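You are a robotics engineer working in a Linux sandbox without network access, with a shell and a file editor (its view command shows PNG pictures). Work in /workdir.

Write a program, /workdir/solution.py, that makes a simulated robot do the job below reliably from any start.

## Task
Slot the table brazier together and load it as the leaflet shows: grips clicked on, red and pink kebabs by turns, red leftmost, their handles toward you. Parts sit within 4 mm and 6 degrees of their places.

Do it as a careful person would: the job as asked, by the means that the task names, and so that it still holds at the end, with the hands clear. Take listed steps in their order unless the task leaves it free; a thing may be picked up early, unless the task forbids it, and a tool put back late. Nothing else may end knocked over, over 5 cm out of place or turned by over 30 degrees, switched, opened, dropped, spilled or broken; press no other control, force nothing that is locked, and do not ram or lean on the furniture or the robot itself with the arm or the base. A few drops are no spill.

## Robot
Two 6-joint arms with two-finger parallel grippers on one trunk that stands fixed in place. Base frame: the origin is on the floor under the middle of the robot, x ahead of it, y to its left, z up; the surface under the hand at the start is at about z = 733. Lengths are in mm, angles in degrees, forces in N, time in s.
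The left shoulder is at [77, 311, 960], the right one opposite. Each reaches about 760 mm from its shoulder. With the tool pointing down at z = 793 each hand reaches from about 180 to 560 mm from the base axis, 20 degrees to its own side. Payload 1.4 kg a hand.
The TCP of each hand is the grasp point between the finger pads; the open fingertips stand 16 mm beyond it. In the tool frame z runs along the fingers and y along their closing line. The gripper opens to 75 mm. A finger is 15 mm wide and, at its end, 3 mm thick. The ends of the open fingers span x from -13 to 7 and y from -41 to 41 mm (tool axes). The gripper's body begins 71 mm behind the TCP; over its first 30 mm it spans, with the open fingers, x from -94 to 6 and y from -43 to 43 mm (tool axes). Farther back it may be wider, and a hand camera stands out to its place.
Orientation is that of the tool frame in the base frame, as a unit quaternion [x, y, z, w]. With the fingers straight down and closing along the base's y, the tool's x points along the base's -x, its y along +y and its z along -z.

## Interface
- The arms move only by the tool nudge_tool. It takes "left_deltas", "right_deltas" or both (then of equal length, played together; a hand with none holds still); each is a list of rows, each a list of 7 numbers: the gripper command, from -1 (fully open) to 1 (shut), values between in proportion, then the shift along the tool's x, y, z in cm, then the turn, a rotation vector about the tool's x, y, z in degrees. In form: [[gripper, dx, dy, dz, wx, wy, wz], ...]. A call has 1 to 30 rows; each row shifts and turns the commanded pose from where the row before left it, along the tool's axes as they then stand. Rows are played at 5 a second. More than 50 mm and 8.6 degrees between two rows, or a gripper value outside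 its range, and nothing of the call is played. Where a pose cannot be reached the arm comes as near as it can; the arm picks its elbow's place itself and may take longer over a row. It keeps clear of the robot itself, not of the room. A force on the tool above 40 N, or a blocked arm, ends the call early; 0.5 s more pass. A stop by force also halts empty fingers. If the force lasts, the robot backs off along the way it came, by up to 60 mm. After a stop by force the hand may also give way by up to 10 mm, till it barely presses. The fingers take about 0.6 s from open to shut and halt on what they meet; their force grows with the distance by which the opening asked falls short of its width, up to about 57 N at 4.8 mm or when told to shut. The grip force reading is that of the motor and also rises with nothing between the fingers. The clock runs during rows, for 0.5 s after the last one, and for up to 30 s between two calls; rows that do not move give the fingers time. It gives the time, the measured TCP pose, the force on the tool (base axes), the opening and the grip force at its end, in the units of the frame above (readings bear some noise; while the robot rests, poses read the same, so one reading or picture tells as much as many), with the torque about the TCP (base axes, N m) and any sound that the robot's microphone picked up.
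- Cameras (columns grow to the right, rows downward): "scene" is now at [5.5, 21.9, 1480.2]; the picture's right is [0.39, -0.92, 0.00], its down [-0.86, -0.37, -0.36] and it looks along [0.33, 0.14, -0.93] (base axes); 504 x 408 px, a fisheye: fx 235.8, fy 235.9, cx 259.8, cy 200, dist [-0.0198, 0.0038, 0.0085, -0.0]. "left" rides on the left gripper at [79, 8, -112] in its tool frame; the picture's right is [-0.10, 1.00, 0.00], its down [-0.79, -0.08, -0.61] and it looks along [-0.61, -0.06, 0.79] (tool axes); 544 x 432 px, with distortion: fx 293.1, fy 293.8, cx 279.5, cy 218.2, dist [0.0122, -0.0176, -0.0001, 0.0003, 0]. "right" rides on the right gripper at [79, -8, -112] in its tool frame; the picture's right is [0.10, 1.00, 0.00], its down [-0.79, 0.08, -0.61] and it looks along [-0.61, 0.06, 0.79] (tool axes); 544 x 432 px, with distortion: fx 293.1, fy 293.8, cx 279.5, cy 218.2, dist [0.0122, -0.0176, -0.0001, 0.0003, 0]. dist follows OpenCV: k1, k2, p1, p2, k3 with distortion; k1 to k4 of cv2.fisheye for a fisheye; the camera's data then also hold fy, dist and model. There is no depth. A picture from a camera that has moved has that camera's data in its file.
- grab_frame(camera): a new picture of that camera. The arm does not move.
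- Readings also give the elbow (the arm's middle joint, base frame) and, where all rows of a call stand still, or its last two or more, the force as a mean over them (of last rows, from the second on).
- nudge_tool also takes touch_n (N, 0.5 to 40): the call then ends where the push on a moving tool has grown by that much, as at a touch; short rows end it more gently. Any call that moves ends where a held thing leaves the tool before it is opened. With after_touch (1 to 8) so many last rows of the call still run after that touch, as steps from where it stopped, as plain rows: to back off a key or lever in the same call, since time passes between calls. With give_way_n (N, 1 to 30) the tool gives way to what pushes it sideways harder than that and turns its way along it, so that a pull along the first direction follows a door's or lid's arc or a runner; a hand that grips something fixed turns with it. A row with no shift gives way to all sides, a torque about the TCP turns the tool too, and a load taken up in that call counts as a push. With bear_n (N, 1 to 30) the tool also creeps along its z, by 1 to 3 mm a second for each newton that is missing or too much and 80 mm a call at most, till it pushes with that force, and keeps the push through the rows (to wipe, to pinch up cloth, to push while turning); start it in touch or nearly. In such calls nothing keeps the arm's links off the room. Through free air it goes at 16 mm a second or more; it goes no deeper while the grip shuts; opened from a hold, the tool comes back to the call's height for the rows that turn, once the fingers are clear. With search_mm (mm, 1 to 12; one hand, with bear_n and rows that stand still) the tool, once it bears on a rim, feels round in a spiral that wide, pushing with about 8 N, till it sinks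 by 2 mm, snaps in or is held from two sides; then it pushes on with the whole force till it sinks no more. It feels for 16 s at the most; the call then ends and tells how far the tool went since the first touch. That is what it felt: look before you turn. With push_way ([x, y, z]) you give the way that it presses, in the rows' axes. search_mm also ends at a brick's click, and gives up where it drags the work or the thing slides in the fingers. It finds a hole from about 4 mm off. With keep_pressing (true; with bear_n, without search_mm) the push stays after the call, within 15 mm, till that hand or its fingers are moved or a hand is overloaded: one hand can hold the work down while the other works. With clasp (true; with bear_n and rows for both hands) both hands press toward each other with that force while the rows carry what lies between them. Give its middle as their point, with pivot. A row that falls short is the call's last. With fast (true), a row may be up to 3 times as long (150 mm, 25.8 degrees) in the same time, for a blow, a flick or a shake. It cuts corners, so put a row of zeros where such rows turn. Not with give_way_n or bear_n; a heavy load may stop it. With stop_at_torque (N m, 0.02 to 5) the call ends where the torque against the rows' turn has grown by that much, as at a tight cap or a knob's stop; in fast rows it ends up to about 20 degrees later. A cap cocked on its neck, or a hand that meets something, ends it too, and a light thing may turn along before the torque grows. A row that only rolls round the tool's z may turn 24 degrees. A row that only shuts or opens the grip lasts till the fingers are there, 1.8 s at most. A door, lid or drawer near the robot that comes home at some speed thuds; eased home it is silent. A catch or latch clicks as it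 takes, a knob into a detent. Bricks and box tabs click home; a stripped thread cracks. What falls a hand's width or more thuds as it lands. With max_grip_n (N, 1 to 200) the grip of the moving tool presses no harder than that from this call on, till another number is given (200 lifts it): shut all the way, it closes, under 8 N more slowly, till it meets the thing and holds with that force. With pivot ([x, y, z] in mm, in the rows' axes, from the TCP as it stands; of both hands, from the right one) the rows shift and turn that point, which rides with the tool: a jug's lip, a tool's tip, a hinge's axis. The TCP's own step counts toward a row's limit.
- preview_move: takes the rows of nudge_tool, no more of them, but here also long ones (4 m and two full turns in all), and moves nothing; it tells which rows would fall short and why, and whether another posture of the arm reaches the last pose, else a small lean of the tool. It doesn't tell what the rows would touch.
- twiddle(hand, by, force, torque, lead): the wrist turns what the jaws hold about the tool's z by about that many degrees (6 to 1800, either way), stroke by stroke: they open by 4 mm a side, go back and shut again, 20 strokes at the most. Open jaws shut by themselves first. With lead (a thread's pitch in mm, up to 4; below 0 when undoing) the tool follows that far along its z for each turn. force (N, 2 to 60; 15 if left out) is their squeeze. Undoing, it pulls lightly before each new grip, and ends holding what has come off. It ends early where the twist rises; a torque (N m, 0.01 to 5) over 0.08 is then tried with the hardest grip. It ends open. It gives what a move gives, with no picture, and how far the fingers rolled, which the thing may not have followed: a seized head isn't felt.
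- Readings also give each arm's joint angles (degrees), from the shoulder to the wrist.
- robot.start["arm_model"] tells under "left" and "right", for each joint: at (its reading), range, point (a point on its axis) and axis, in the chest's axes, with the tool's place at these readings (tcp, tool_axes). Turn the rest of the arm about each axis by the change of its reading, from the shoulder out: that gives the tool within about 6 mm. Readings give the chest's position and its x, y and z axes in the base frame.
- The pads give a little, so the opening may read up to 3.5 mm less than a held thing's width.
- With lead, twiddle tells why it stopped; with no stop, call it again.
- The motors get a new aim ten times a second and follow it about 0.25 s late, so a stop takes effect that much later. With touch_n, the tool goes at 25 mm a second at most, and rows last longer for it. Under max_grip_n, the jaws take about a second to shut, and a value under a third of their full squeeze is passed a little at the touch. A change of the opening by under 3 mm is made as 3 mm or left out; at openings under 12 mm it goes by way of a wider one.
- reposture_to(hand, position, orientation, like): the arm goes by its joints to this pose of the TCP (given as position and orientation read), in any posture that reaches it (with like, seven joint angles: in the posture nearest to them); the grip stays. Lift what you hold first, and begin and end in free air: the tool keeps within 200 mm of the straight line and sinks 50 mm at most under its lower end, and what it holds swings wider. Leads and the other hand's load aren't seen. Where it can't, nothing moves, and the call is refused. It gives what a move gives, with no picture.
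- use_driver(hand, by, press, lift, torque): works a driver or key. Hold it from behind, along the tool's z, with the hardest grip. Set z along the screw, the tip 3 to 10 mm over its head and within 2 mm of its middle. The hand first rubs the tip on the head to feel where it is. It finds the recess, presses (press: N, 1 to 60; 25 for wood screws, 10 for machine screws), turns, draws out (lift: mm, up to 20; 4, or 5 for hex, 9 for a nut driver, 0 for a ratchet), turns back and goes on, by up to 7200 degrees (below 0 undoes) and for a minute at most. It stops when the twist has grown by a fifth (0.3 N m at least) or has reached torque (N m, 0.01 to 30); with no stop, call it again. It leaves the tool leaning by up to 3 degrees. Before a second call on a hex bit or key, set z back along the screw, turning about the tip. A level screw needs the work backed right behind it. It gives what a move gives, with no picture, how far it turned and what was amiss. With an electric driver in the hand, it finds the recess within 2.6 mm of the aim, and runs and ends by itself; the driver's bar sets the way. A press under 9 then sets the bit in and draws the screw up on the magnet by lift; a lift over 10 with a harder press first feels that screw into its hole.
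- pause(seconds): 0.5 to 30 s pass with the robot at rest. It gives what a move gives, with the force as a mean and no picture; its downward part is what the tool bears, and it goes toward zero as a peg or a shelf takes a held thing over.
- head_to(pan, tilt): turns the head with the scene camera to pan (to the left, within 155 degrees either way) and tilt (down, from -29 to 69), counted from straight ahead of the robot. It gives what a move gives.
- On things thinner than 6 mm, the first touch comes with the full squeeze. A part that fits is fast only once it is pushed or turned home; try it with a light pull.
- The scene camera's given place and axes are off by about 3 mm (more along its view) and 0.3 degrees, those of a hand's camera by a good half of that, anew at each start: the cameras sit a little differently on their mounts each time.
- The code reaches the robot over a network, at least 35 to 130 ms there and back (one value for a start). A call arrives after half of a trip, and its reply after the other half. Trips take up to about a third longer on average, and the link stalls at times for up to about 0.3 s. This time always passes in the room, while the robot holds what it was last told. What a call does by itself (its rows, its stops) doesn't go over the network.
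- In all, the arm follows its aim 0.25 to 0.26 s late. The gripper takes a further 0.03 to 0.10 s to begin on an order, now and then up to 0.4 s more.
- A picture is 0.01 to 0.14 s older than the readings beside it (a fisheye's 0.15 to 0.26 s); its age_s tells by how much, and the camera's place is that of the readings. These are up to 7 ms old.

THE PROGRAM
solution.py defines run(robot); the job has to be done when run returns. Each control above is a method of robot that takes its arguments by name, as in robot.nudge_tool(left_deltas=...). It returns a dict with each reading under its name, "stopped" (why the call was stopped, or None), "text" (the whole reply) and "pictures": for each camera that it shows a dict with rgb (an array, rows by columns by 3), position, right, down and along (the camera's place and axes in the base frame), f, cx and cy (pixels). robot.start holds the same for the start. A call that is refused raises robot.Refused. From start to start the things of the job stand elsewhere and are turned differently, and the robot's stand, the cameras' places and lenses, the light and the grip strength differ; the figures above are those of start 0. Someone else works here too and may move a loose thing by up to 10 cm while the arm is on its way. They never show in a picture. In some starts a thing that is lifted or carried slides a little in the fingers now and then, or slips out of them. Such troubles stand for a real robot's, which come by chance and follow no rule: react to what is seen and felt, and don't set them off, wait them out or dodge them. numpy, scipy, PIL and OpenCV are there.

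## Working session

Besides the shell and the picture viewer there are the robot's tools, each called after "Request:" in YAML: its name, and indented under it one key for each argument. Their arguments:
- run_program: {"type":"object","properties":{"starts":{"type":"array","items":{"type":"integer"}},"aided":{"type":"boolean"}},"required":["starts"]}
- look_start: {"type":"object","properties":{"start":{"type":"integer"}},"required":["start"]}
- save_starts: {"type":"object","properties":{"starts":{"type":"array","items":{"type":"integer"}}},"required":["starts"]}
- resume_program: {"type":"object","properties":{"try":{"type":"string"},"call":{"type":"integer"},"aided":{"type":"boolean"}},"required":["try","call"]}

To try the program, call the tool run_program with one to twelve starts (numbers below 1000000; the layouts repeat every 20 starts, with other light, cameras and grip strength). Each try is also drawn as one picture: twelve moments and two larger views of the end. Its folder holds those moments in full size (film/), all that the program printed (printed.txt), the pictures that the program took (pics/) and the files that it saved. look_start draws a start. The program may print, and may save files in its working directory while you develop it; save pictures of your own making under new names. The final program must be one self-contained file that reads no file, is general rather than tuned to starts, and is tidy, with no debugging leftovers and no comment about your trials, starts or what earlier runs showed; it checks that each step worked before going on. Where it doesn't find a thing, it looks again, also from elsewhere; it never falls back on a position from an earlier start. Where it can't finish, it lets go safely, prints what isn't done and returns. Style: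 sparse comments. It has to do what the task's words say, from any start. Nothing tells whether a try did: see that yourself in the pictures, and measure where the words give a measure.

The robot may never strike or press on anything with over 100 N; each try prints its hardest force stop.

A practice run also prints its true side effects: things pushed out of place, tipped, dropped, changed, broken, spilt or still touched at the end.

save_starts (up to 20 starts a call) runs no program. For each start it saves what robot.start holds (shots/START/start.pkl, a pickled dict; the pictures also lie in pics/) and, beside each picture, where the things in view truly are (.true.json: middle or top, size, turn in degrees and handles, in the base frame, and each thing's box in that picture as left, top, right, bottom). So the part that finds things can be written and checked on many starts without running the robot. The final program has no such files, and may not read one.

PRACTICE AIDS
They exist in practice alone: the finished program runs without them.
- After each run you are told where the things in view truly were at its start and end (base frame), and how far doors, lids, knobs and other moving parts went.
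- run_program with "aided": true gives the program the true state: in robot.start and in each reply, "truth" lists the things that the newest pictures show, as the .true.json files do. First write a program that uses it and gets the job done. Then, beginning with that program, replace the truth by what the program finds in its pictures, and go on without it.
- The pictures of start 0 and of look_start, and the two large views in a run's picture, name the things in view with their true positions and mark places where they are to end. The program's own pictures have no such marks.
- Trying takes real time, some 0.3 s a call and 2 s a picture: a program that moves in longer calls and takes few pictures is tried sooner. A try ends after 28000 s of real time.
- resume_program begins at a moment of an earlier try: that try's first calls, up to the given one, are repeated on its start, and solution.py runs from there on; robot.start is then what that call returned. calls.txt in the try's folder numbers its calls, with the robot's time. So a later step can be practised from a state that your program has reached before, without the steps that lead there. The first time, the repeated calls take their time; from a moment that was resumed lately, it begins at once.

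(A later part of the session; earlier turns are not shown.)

```bash
cd /workdir && wc -l src/*.py dev/*.py && cat src/a_geometry.py
```

```text
  146 src/a_geometry.py
  246 src/b_shapes.py
  166 src/c_belief.py
  242 src/d_vision.py
    1 src/e_search.py
  209 src/f_motion.py
   27 dev/bench.py
   13 dev/bfail.py
   11 dev/col.py
   34 dev/draw.py
   38 dev/fing.py
  104 dev/lib0.py
   12 dev/lock.py
   17 dev/mont.py
   22 dev/rec.py
   42 dev/rect.py
   12 dev/refine.py
   18 dev/reg.py
   13 dev/resid.py
   16 dev/room.py
   83 dev/sfm.py
   53 dev/sfm2.py
   47 dev/sfm3.py
   28 dev/sfm4.py
   27 dev/sfm5.py
   22 dev/sfm6.py
   47 dev/sino.py
   35 dev/t1.py
   24 dev/t2.py
   30 dev/t3.py
   13 dev/t4.py
   15 dev/t5.py
   38 dev/t6.py
   22 dev/top.py
    7 dev/v1.py
   32 dev/zoom.py
 1912 total
"""Assembles the table brazier and loads it. Lengths are in mm; poses are 4x4 matrices in the base frame."""
import functools
import itertools
from types import SimpleNamespace

import cv2
import numpy as np
from scipy.sparse.csgraph import dijkstra
from scipy.spatial import ConvexHull
from scipy.spatial.transform import Rotation

TABLE = 733.0
HANDS = ("left", "right")
SIDE = {"left": 1, "right": -1}
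OTHER = {"left": "right", "right": "left"}
DEG = np.pi / 180
UP = np.array([0.0, 0.0, 1.0])


# ---------------------------------------------------------------- geometry

def norm(v):
    return np.linalg.norm(v, axis=-1)


def unit(v):
    v = np.asarray(v, float)
    return v / np.maximum(norm(v), 1e-9)[..., None]


def shift(x=0.0, y=0.0, z=0.0):
    p = np.stack(np.broadcast_arrays(x, y, z), -1)
    T = np.tile(np.eye(4), p.shape[:-1] + (1, 1))
    T[..., :3, 3] = p
    return T


def turn(axis, degrees):
    angle = np.asarray(degrees, float) * DEG
    i, j = {"x": (1, 2), "y": (2, 0), "z": (0, 1)}[axis]
    T = np.tile(np.eye(4), angle.shape + (1, 1))
    T[..., i, i] = T[..., j, j] = np.cos(angle)
    T[..., j, i] = np.sin(angle)
    T[..., i, j] = -np.sin(angle)
    return T


def frame(x, y, z, origin=(0, 0, 0)):
    T = np.eye(4)
    T[:3] = np.column_stack([x, y, z, origin])
    return T


def inv(T):
    out = np.array(T)
    out[..., :3, :3] = np.swapaxes(T[..., :3, :3], -1, -2)
    out[..., :3, 3] = -np.einsum("...ji,...j->...i", T[..., :3, :3], T[..., :3, 3])
    return out


def carry(T, points):
    """Points (n, 3) moved by one pose or by a stack of poses."""
    return np.asarray(points, float) @ np.swapaxes(T[..., :3, :3], -1, -2) + T[..., None, :3, 3]


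def from_vector(v):
    """Pose from a shift and a rotation vector in degrees."""
    v = np.asarray(v, float)
    T = shift(v[..., 0], v[..., 1], v[..., 2])
    T[..., :3, :3] = Rotation.from_rotvec(v[..., 3:] * DEG).as_matrix()
    return T


def to_vector(T):
    return np.concatenate([T[..., :3, 3], Rotation.from_matrix(T[..., :3, :3]).as_rotvec() / DEG], -1)


def gap(A, B):
    """Distance and angle between two poses."""
    v = to_vector(inv(A) @ B)
    return norm(v[..., :3]), norm(v[..., 3:])


def adjoint(T):
    """Takes a small motion given in frame T to the frame that T is given in."""
    R, p = T[:3, :3], T[:3, 3]
    return np.block([[R, DEG * np.cross(p, R.T).T], [np.zeros((3, 3)), R]])


def heading(T):
    return np.arctan2(T[..., 1, 0], T[..., 0, 0]) / DEG


def wrap(degrees, period=360):
    return (degrees + period / 2) % period - period / 2


def grid(*values):
    return [g.ravel() for g in np.meshgrid(*values, indexing="ij")]


# ---------------------------------------------------------------- arm

LIMITS = np.array([[-148, -88, -80, -88, -88, -118], [148, 118, 85, 88, 88, 118]], float)
UPPER_ARM, FOREARM, WRIST, HAND = 264.0, (245.0, 60.0), 74.0, (44.0, 166.3)
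LINKS = [("z", None), ("y", shift(20)), ("y", shift(z=UPPER_ARM)), ("y", shift(FOREARM[0], 0, FOREARM[1])),
         ("z", shift(WRIST)), ("x", shift())]
FLANGE = turn("y", 90) @ shift(HAND[0], 0, HAND[1])
DOWN = turn("y", 180)


def shoulder(hand):
    return np.array([60.0, 300.0 * SIDE[hand], 960.0])


def chain(hand, joints):
    """Frames of the six joints, then of the tool."""
    T, frames = shift(*shoulder(hand)), []
    for k, (axis, link) in enumerate(LINKS):
        T = (T if link is None else T @ link) @ turn(axis, joints[..., k])
        frames.append(T)
    return frames + [T @ FLANGE]


def forward(hand, joints):
    return chain(hand, joints)[-1]


def backward(hand, T):
    """Joint angles for tool poses, and the degrees left to the nearest limit (negative out of reach)."""
    F = T @ inv(FLANGE)
    w = F[..., :3, 3] - shoulder(hand)
    pan = np.arctan2(w[..., 1], w[..., 0]) / DEG
    M = turn("z", -pan) @ F
    pitch = np.arctan2(-M[..., 2, 0], M[..., 0, 0])
    r = np.hypot(w[..., 0], w[..., 1]) - 20 - WRIST * np.cos(pitch)
    z = w[..., 2] + WRIST * np.sin(pitch)
    fore = np.hypot(*FOREARM)
    cosine = (r * r + z * z - UPPER_ARM ** 2 - fore ** 2) / (2 * UPPER_ARM * fore)
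    bend = np.arccos(np.clip(cosine, -1, 1))
    lift = np.arctan2(r, z) - np.arctan2(fore * np.sin(bend), UPPER_ARM + fore * np.cos(bend))
    elbow = bend - np.arctan2(*FOREARM)
    joints = np.stack([pan * DEG, lift, elbow, pitch - lift - elbow, np.arcsin(np.clip(M[..., 1, 0], -1, 1)),
                       np.arctan2(-M[..., 1, 2], M[..., 1, 1])], -1) / DEG
    spare = np.minimum(joints - LIMITS[0], LIMITS[1] - joints).min(-1)
    return joints, np.minimum(spare, bend / DEG - 10 - 100 * np.maximum(cosine - 1, 0))
```

```bash
cd /workdir && cat src/b_shapes.py src/c_belief.py
```

```text
from a_geometry import *  # DEV


# ---------------------------------------------------------------- shapes

# Log brightness, log red/green and log green/blue, relative to the table top.
WOOD, DARK, BRASS, BROWN, RED, PINK, WHITE, ANY = range(8)
COLOURS = np.array([[0, 0, 0], [-0.8, -0.18, -0.33], [-0.26, -0.02, 0.03], [-0.4, 0.11, -0.04],
                    [-0.45, 0.5, -0.3], [0.15, 0.05, -0.26], [0.12, -0.18, -0.27], [0, 0, 0]])
UPRIGHT = turn("x", 90)
LENGTHWISE = frame((0, 1, 0), (0, 0, 1), (1, 0, 0))


class Shape:
    """Convex solids, for collisions and hiding, and the edges that a camera can see."""

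    def __init__(self):
        self.solids, self.lines, self.slack = [], [], 0.35

    def solid(self, points, colour):
        self.solids.append((np.asarray(points, float), colour))

    def block(self, xs, ys, zs, colour, edges=False):
        self.solid(list(itertools.product(xs, ys, zs)), colour)
        if edges:
            self.prism([(xs[0], ys[0]), (xs[1], ys[0]), (xs[1], ys[1]), (xs[0], ys[1])], zs, colour)

    def line(self, a, b, normals, colour, widths=(99, 99)):
        self.lines.append((np.array(a, float), np.array(b, float), unit(normals), widths, colour, self.slack))

    def prism(self, outline, span, colour, at=np.eye(4), solid=False, ends=(0, 1), face=99, creases=True):
        """Edges of an outline, drawn out along z of `at`. The material lies to the left of the outline."""
        a = np.array(outline, float)
        loops = [carry(at, np.c_[a, np.full(len(a), z)]) for z in span]
        step = np.roll(loops[0], -1, 0) - loops[0]
        axis, depth = at[:3, 2], span[1] - span[0]
        out = unit(np.cross(step, axis))
        for i in range(len(a)):
            for end in ends:
                self.line(loops[end][i], loops[end][i] + step[i], (out[i], axis * (2 * end - 1)), colour,
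                          (depth, face))
            if depth > 6:
                self.line(loops[0][i], loops[1][i], (out[i - 1], out[i]), colour,
                          norm(step[[i - 1, i]]) * creases)
        if solid:
            self.solid(np.vstack(loops), colour)

    def finish(self, spacing=12.0):
        self.hulls = [hull(points.tobytes(), spacing) for points, _ in self.solids]
        self.planes = np.vstack([planes for planes, _ in self.hulls])
        self.counts = np.array([len(planes) for planes, _ in self.hulls])
        self.colours = np.array([colour for _, colour in self.solids])
        self.skin = np.vstack([skin for _, skin in self.hulls])
        self.corners = np.vstack([points for points, _ in self.solids])
        self.middle = (self.corners.min(0) + self.corners.max(0)) / 2
        self.radius = norm(self.corners - self.middle).max()
        rows = []
        for k, (a, b, normals, widths, colour, slack) in enumerate(self.lines):
            length = norm(b - a)
            n = int(np.clip(length / 3, 1, 6 + length / 10))
            rows += [np.r_[a + (b - a) * (i + 0.75) / (n + 0.5), (b - a) / length, normals.ravel(), widths,
                           length / n, colour, k + slack / 10] for i in range(n)]
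        self.samples = np.array(rows).reshape(-1, 17)
        return self


@functools.lru_cache(maxsize=4000)
def hull(raw, spacing):
    """Face planes of a convex solid, and points spread over its edges and faces."""
    points = np.frombuffer(raw).reshape(-1, 3)
    convex = ConvexHull(points)
    planes = convex.equations[np.unique(convex.equations.round(3), axis=0, return_index=True)[1]]
    skin = [points]
    pairs = {tuple(sorted(pair)) for face in convex.simplices for pair in itertools.combinations(face, 2)}
    for i, j in sorted(pairs):
        faces = (np.abs(points[[i, j]] @ planes[:, :3].T + planes[:, 3]) < 0.05).all(0).sum()
        n = int(norm(points[i] - points[j]) / (spacing if faces > 1 else 2 * spacing))
        skin.append(np.linspace(points[i], points[j], n + 2)[1:-1])
    skin = np.vstack(skin)
    extra = skin[len(points):]
    extra = extra[np.unique((extra / (0.6 * spacing)).round(), axis=0, return_index=True)[1]]
    return planes, np.vstack([points, extra])


def mirrored(half):
    return half + [(-x, z) for x, z in half[::-1]]


def rounded(x, y, r):
    quarter = [(x - r + r * np.cos(t * DEG), y - r + r * np.sin(t * DEG)) for t in (0, 30, 60, 90)]
    return mirrored([(a, -b) for a, b in quarter[::-1]] + quarter)


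def circle(r, n, x=0.0, y=0.0, phase=0.0):
    t = (phase + np.arange(n) * 360 / n) * DEG
    return np.c_[x + r * np.cos(t), y + r * np.sin(t)]


FLOOR, END_X, SIDE_Y, LEDGE, TAB_TOP, SIDE_RISE, NOTCH = 4.0, 122.0, 65.0, 35.0, 125.0, 30.0, 67.0
NOTCHES = (-95, -57, -19, 19, 57, 95)


def base_shape():
    s = Shape()
    s.block((-148, 148), (-100.5, 100.5), (0, FLOOR), DARK)
    s.prism(rounded(150, 102.5, 10), (12, 17.3), DARK, ends=(1,), face=0)
    for a in (1, -1):
        s.block((-144, 144), sorted((a * 98.5, a * 102.5)), (5.5, 17.3), DARK)
        s.block(sorted((a * 146, a * 150)), (-96, 96), (5.5, 17.3), DARK)
        for b in (1, -1):
            x0, x1 = a * END_X - 8, a * END_X + 8
            s.block((x0, x1), sorted((b * 70, b * 97)), (FLOOR, 29), ANY)
            for x, out in ((x0, -1), (x1, 1)):
                s.line((x, b * 70, 29), (x, b * 97, 29), ((out, 0, 0), UP), ANY, (25, 4))
            s.line((x0, b * 97, 29), (x1, b * 97, 29), ((0, b, 0), UP), ANY, (25, 4))
    s.slack = 1.3
    s.prism(rounded(150, 102.5, 10), (10, 15), DARK, ends=(0,))
    return s.finish(20)


def end_plate_shape():
    s = Shape()
    s.prism(mirrored([(90, 0), (90, 91), (86, 95), (70, 95), (67, 92), (67, 60), (63, 60), (63, 92), (60, 95),
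                      (15, 95), (15, 121), (11, TAB_TOP)]), (-1.5, 1.5), DARK, UPRIGHT)
    for xs, zs in [((-90, 90), (0, 60)), ((-63, 63), (60, 95)), ((67, 90), (60, 95)), ((-90, -67), (60, 95)),
                   ((-15, 15), (95, TAB_TOP))]:
        s.block(xs, (-1.5, 1.5), zs, DARK)
    s.block((-45, 45), (-16, 16), (LEDGE - 4, LEDGE), DARK, edges=True)
    return s.finish()


def side_plate_shape():
    s = Shape()
    half = [(117, 0), (120, 3), (120, 30), (124, 30), (124, 3), (127, 0), (140, 0), (140, 71), (136, 75)]
    for x in NOTCHES[:2:-1]:
        half += [(x + 9, 75), (x + 6, NOTCH), (x - 6, NOTCH), (x - 9, 75)]
    s.prism(mirrored(half), (-1.5, 1.5), BRASS, UPRIGHT)
    for x in range(-90, 91, 30):
        s.prism(circle(4.5, 8, x, 28)[::-1], (-1.5, 1.5), ANY, UPRIGHT)
    for xs, zs in [((-120, 120), (0, 30)), ((124, 140), (0, 30)), ((-140, -124), (0, 30)), ((-140, 140), (30, NOTCH))]:
        s.block(xs, (-1.5, 1.5), zs, BRASS)
    for a, b in zip((-148,) + NOTCHES, NOTCHES + (148,)):
        s.block((a + 8, b - 8), (-1.5, 1.5), (NOTCH, 75), BRASS)
    return s.finish()


def grate_shape():
    s = Shape()
    s.prism(mirrored([(114.5, -59), (114.5, 59)]), (0, 4), DARK, face=7)
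    bars = np.linspace(-55.5, 55.5, 9)
    for y in bars:
        s.block((-114.5, 114.5), (y - 3.5, y + 3.5), (0, 4), DARK)
    for x in (-110.5, 0, 110.5):
        s.block((x - 4, x + 4), (-59, 59), (0, 4), DARK)
    for a in (1, -1):
        x0, x1 = sorted((a * 4, a * 106.5))
        for y0, y1 in zip(bars[:-1] + 3.5, bars[1:] - 3.5):
            s.prism([(x0, y0), (x0, y1), (x1, y1), (x1, y0)], (0, 4), DARK, face=7)
        for y in (-24, 24):
            s.block(sorted((a * 37, a * 99)), (y - 2, y + 2), (4, 12), DARK)
    s.block((-2.5, 2.5), (-14, 14), (4, 32), DARK, edges=True)
    return s.finish(20)


def briquette_shape():
    s = Shape()
    s.prism(circle(18, 6), (-43, 43), DARK, LENGTHWISE, solid=True)
    return s.finish()


def grip_shape():
    s = Shape()
    s.prism(mirrored([(29.6, 0.4), (29.6, 25.6)]), (-6.1, 6.1), BROWN, UPRIGHT, solid=True)
    return s.finish(8)


def kebab_shape(meat):
    s = Shape()
    s.block((-159.6, -96), (-7.3, 7.3), (-5.3, 5.3), BROWN, edges=True)
    for xs in ((-96, -48), (48, 89.5)):
        s.block(xs, (-4.8, 4.8), (-1, 1), ANY, edges=True)
    s.slack = 1.3
    s.prism(circle(13.4, 10), (-52, 52), meat, LENGTHWISE, solid=True, ends=(), face=0, creases=False)
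    return s.finish()


def tray_shape():
    s = Shape()
    s.block((-142, 142), (-149, 149), (0, 4), WHITE)
    s.slack = 1.2
    s.prism(rounded(144, 151, 14), (3, 10), WHITE, face=0)
    for a in (1, -1):
        s.block((-138, 138), sorted((a * 147, a * 151)), (0, 11), WHITE)
        s.block(sorted((a * 140, a * 144)), (-145, 145), (0, 11), WHITE)
    return s.finish(30)


RACK_PITCH, RACK_FLOOR = 55.0, 6.0


def rack_shape():
    s = Shape()
    for x in (-40, 40):
        s.block((x - 9, x + 9), (-28, 3 * RACK_PITCH + 28), (0, RACK_FLOOR), ANY)
        for k in range(4):
            s.block((x - 9, x + 9), (k * RACK_PITCH - 11, k * RACK_PITCH + 11), (RACK_FLOOR, 22), ANY)
    return s.finish(30)


def leaflet_shape():
    s = Shape()
    s.prism(mirrored([(200, 0), (200, 310)]), (-5, 0), WHITE, turn("x", 59), solid=True, ends=(1,))
    return s.finish(60)


SHAPES = dict(base=base_shape(), end_plate=end_plate_shape(), side_plate=side_plate_shape(), grate=grate_shape(),
              briquette=briquette_shape(), grip=grip_shape(), red_kebab=kebab_shape(RED),
              pink_kebab=kebab_shape(PINK), tray=tray_shape(), rack=rack_shape(), leaflet=leaflet_shape())

# Corners of the finger on the +y side, with its pad at y = 0.
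FINGER_OUTER = np.array([[6.4, 2.2, 16], [6.2, 6.9, -9.7], [7.3, 18.5, -41.5], [7.8, 22.1, -51.7]])
FINGER_BACK = np.array([[-5.2, 0, 15.8], [-17.6, 0, 1.6], [-33.4, 1.2, -14.5]])


@functools.lru_cache(maxsize=200)
def hand_shape(hand, opening):
    s = Shape()
    for a in (1, -1):
        def moved(points):
            return (np.array(points, float) + (0, opening / 2, 0)) * (1, a, 1)
        s.solid(moved([(x, y, z) for z, thick, back in ((16, 3, -5.5), (-10, 6.5, -33))
                       for x in (6.5, back) for y in (0, thick)]), DARK)
        s.solid(moved([(x, y, z) for z, thick, back in ((-10, 6.5, -33), (-53, 23, -80))
                       for x in (6.5, back) for y in (0, thick)]), DARK)
        s.solid(moved(list(itertools.product((-94, 6.5), (-35 if a == SIDE[hand] else 2, 23), (-70, -53)))), DARK)
        for p, q in zip(FINGER_OUTER, FINGER_OUTER[1:]):
            s.line(*moved([p, q]), ((1, 0, 0), (0, a, 0.2)), DARK)
        for p, q in zip(FINGER_BACK, FINGER_BACK[1:]):
            s.line(*moved([p, q]), ((0, -a, 0), (-0.7, 0, 0.7)), DARK)
    s.block((-94, 10), (-43, 43), (-82, -68), DARK)
    s.block((-94, -73), (-20, 20), (-103, -82), DARK)
    s.solid([(x, y, z) for x, y in circle(31, 8, -44) for z in (-195, -82)], DARK)
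    s.body = len(s.solids)
    s.block((73, 99), (8 * SIDE[hand] - 13, 8 * SIDE[hand] + 13), (-132, -106), DARK)
    s.block((-15, 73), (-8, 8), (-145, -125), DARK)
    return s.finish(10)
from b_shapes import *  # DEV


# ---------------------------------------------------------------- belief

CAMERA_PLACE = {"left": (79, 7.7, -112), "right": (79, -7.7, -112)}
ARM_ERRORS = dict(zero=[0.7, 0.7, 0.7, 2.4, 2.4, 3.6], sag=[0.04, 0.08, 0.3, 0.6], stand=[15, 15, 12, 0.5, 1.1, 0.01],
                  play=[0.08, 0.08, 0.08, 0.1, 0.1, 0.1], mount=[1.2, 1.2, 1.9, 0.2, 0.2, 0.2])
SAG = np.array([0.05, 0.03, 0.55, 0.8])
MASS = dict(end_plate=0.3, side_plate=0.3, grate=0.3, briquette=0.08, grip=0.02, red_kebab=0.08, pink_kebab=0.08)


class Belief:
    """Extended Kalman filter over the errors of arms and cameras and the poses of all things."""

    def __init__(self):
        self.x, self.P, self.blocks = np.zeros(0), np.zeros((0, 0)), {}
        self.things, self.joints, self.opening, self.mounts = {}, {}, {}, {}
        for hand in HANDS:
            for part, sigma in ARM_ERRORS.items():
                self.renew((hand, part), sigma)
            usual = shift(400, 250 * SIDE[hand], 850) @ DOWN
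            self.joints[hand] = backward(hand, usual)[0]
            self.constrain(hand, None, usual, [6, 6, 6, 99, 99, 99])
        self.renew(("scene", "mount"), [3, 3, 5, 0.35, 0.35, 0.35])

    def renew(self, key, sigma):
        if key not in self.blocks:
            self.blocks[key] = slice(len(self.x), len(self.x) + len(sigma))
            self.x, self.P = np.pad(self.x, (0, len(sigma))), np.pad(self.P, (0, len(sigma)))
        b = self.blocks[key]
        self.x[b] = self.P[b] = self.P[:, b] = 0
        self.P[b, b] = np.diag(np.square(sigma))

    def value(self, *key):
        return self.x[self.blocks[key]]

    def read(self, hand, tool, opening):
        joints = backward(hand, tool)[0]
        moved = np.abs(joints - self.joints[hand])
        keep = np.exp(-moved / 20 - moved.sum() / 200)
        b = self.blocks[hand, "play"]
        self.x[b] *= keep
        self.P[b] *= keep[:, None]
        self.P[:, b] *= keep
        self.P[b, b] += np.diag((1 - keep ** 2) * np.square(ARM_ERRORS["play"]))
        self.joints[hand], self.opening[hand] = joints, opening

    def held(self, hand):
        return [name for name, thing in self.things.items() if thing.parent == hand]

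    def torques(self, hand, frames):
        """Gravity torque on the four joints that sag, N m."""
        origin = [f[..., :3, 3] for f in frames]
        masses = [(1, 1.0, (origin[1] + origin[2]) / 2), (2, 1.2, (origin[2] + origin[3]) / 2),
                  (3, 0.6, origin[4]), (4, 0.7, carry(frames[6], [(-38, 0, -95)])[..., 0, :])]
        for name in self.held(hand):
            thing = self.things[name]
            masses.append((4, MASS.get(thing.kind, 0), carry(frames[6] @ thing.local, [SHAPES[thing.kind].middle])[..., 0, :]))
        out = []
        for k in range(1, 5):
            moment = sum(np.cross(p - origin[k], -UP) * m * 0.00981 for link, m, p in masses if link >= k)
            out.append((moment * frames[k][..., :3, "xyz".index(LINKS[k][0])]).sum(-1))
        return np.stack(out, -1)

    def joint_error(self, hand, joints):
        torque = self.torques(hand, chain(hand, joints))
        error = np.zeros_like(joints) + self.value(hand, "zero") + self.value(hand, "play")
        error[..., 1:5] += torque * (SAG + self.value(hand, "sag"))
        return error, torque

    def stand(self, hand):
        return shift(*shoulder(hand)) @ from_vector(self.value(hand, "stand")) @ shift(*-shoulder(hand))

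    def true_tool(self, hand, joints):
        return self.stand(hand) @ forward(hand, joints + self.joint_error(hand, joints)[0])

    def solve(self, hand, T):
        """Motor angles that put the tool truly at T, and the degrees to spare."""
        true, spare = backward(hand, inv(self.stand(hand)) @ T)
        joints = true - self.joint_error(hand, true)[0]
        joints = true - self.joint_error(hand, joints)[0]
        limit = np.minimum(joints - LIMITS[0], LIMITS[1] - joints).min(-1)
        return joints, np.where(spare > -3, limit, spare)

    def locate(self, name):
        """Pose of a hand, camera or thing, and how it moves with the state."""
        G = np.zeros((6, len(self.x)))
        if name is None:
            return np.eye(4), G
        if name in HANDS:
            error, torque = self.joint_error(name, self.joints[name])
            frames = self.stand(name) @ np.array(chain(name, self.joints[name] + error))
            twists = np.column_stack([adjoint(f)[:, 3 + "xyz".index(link[0])] for f, link in zip(frames, LINKS)])
            G[:, self.blocks[name, "zero"]] = G[:, self.blocks[name, "play"]] = twists
            G[:, self.blocks[name, "sag"]] = twists[:, 1:5] * torque
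            G[:, self.blocks[name, "stand"]] = adjoint(shift(*frames[0][:3, 3]))
            return frames[6], G
        if name in self.things:
            parent, local, key = self.things[name].parent, self.things[name].local, (name,)
        else:
            parent, local, key = name[0] if name[0] in HANDS else None, self.mounts[name[0]], name
        T, G = self.locate(parent)
        T = T @ local
        G[:, self.blocks[key]] += adjoint(T @ shift(*self.value(*key)[:3]))
        return T @ from_vector(self.value(*key)), G

    def pose(self, name):
        return self.locate(name)[0]

    def shape(self, name):
        if name in HANDS:
            return hand_shape(name, round(4 * self.opening[name]) / 4)
        return SHAPES[self.things[name].kind]

    def named(self, *kinds):
        return [name for name, thing in self.things.items() if thing.kind in kinds]

    def put(self, name, kind, T, sigma, parent=None):
        """Starts a thing afresh at T (given in the parent's frame), with deviations along its own axes."""
        self.things[name] = SimpleNamespace(kind=kind, parent=parent, local=np.array(T))
        self.renew((name,), sigma)

    def attach(self, name, parent):
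        (T, G), (F, H), b = self.locate(name), self.locate(parent), self.blocks[name,]
        A = np.eye(len(self.x))
        A[b] = adjoint(inv(T)) @ (G - H)
        self.P = A @ self.P @ A.T
        self.x[b] = 0
        self.things[name].parent, self.things[name].local = parent, inv(F) @ T

    def loosen(self, name, sigma, axes=None):
        """Allows for a motion of the thing, along its own axes or along those of the pose `axes`."""
        A = np.eye(6) if axes is None else adjoint(inv(self.pose(name)) @ axes)
        b = self.blocks[name,]
        self.P[b, b] += A @ np.diag(np.square(sigma)) @ A.T

    def relative(self, name, other, at=np.eye(4)):
        """Pose of `name` seen from `other`, and its Jacobian along the axes of `at` on `name`."""
        (T, G), (F, H) = self.locate(name), self.locate(other)
        return inv(F) @ T @ at, adjoint(inv(T @ at)) @ (G - H)

    def spread(self, name, other=None, at=np.eye(4)):
        H = self.relative(name, other, at)[1]
        return np.sqrt(np.maximum(np.diag(H @ self.P @ H.T), 0))

    def constrain(self, name, other, wanted, sigma, at=np.eye(4)):
        """Takes in that frame `at` on the thing stands at `wanted` on the other, within sigma."""
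        T, H = self.relative(name, other, at)
        K = self.P @ H.T @ np.linalg.inv(H @ self.P @ H.T + np.diag(np.square(sigma)))
        self.x += K @ to_vector(inv(T) @ wanted)
        self.P -= K @ H @ self.P
        self.P = (self.P + self.P.T) / 2

    def solids(self, names, near=None, reach=0.0):
        """Face planes of the named things' solids, perhaps only of things near some points."""
        parts = []
        for name in names:
            T, s = self.pose(name), self.shape(name)
            if near is None or norm(near - carry(T, [s.middle])).min() < s.radius + reach:
                parts.append((s.planes @ inv(T), s.counts, s.colours, np.full(len(s.counts), name)))
        if not parts:
            return None
        planes, counts, colours, owners = (np.concatenate(column) for column in zip(*parts))
        return SimpleNamespace(planes=planes, starts=np.cumsum(counts) - counts, counts=counts, colours=colours,
                               owners=owners)
```

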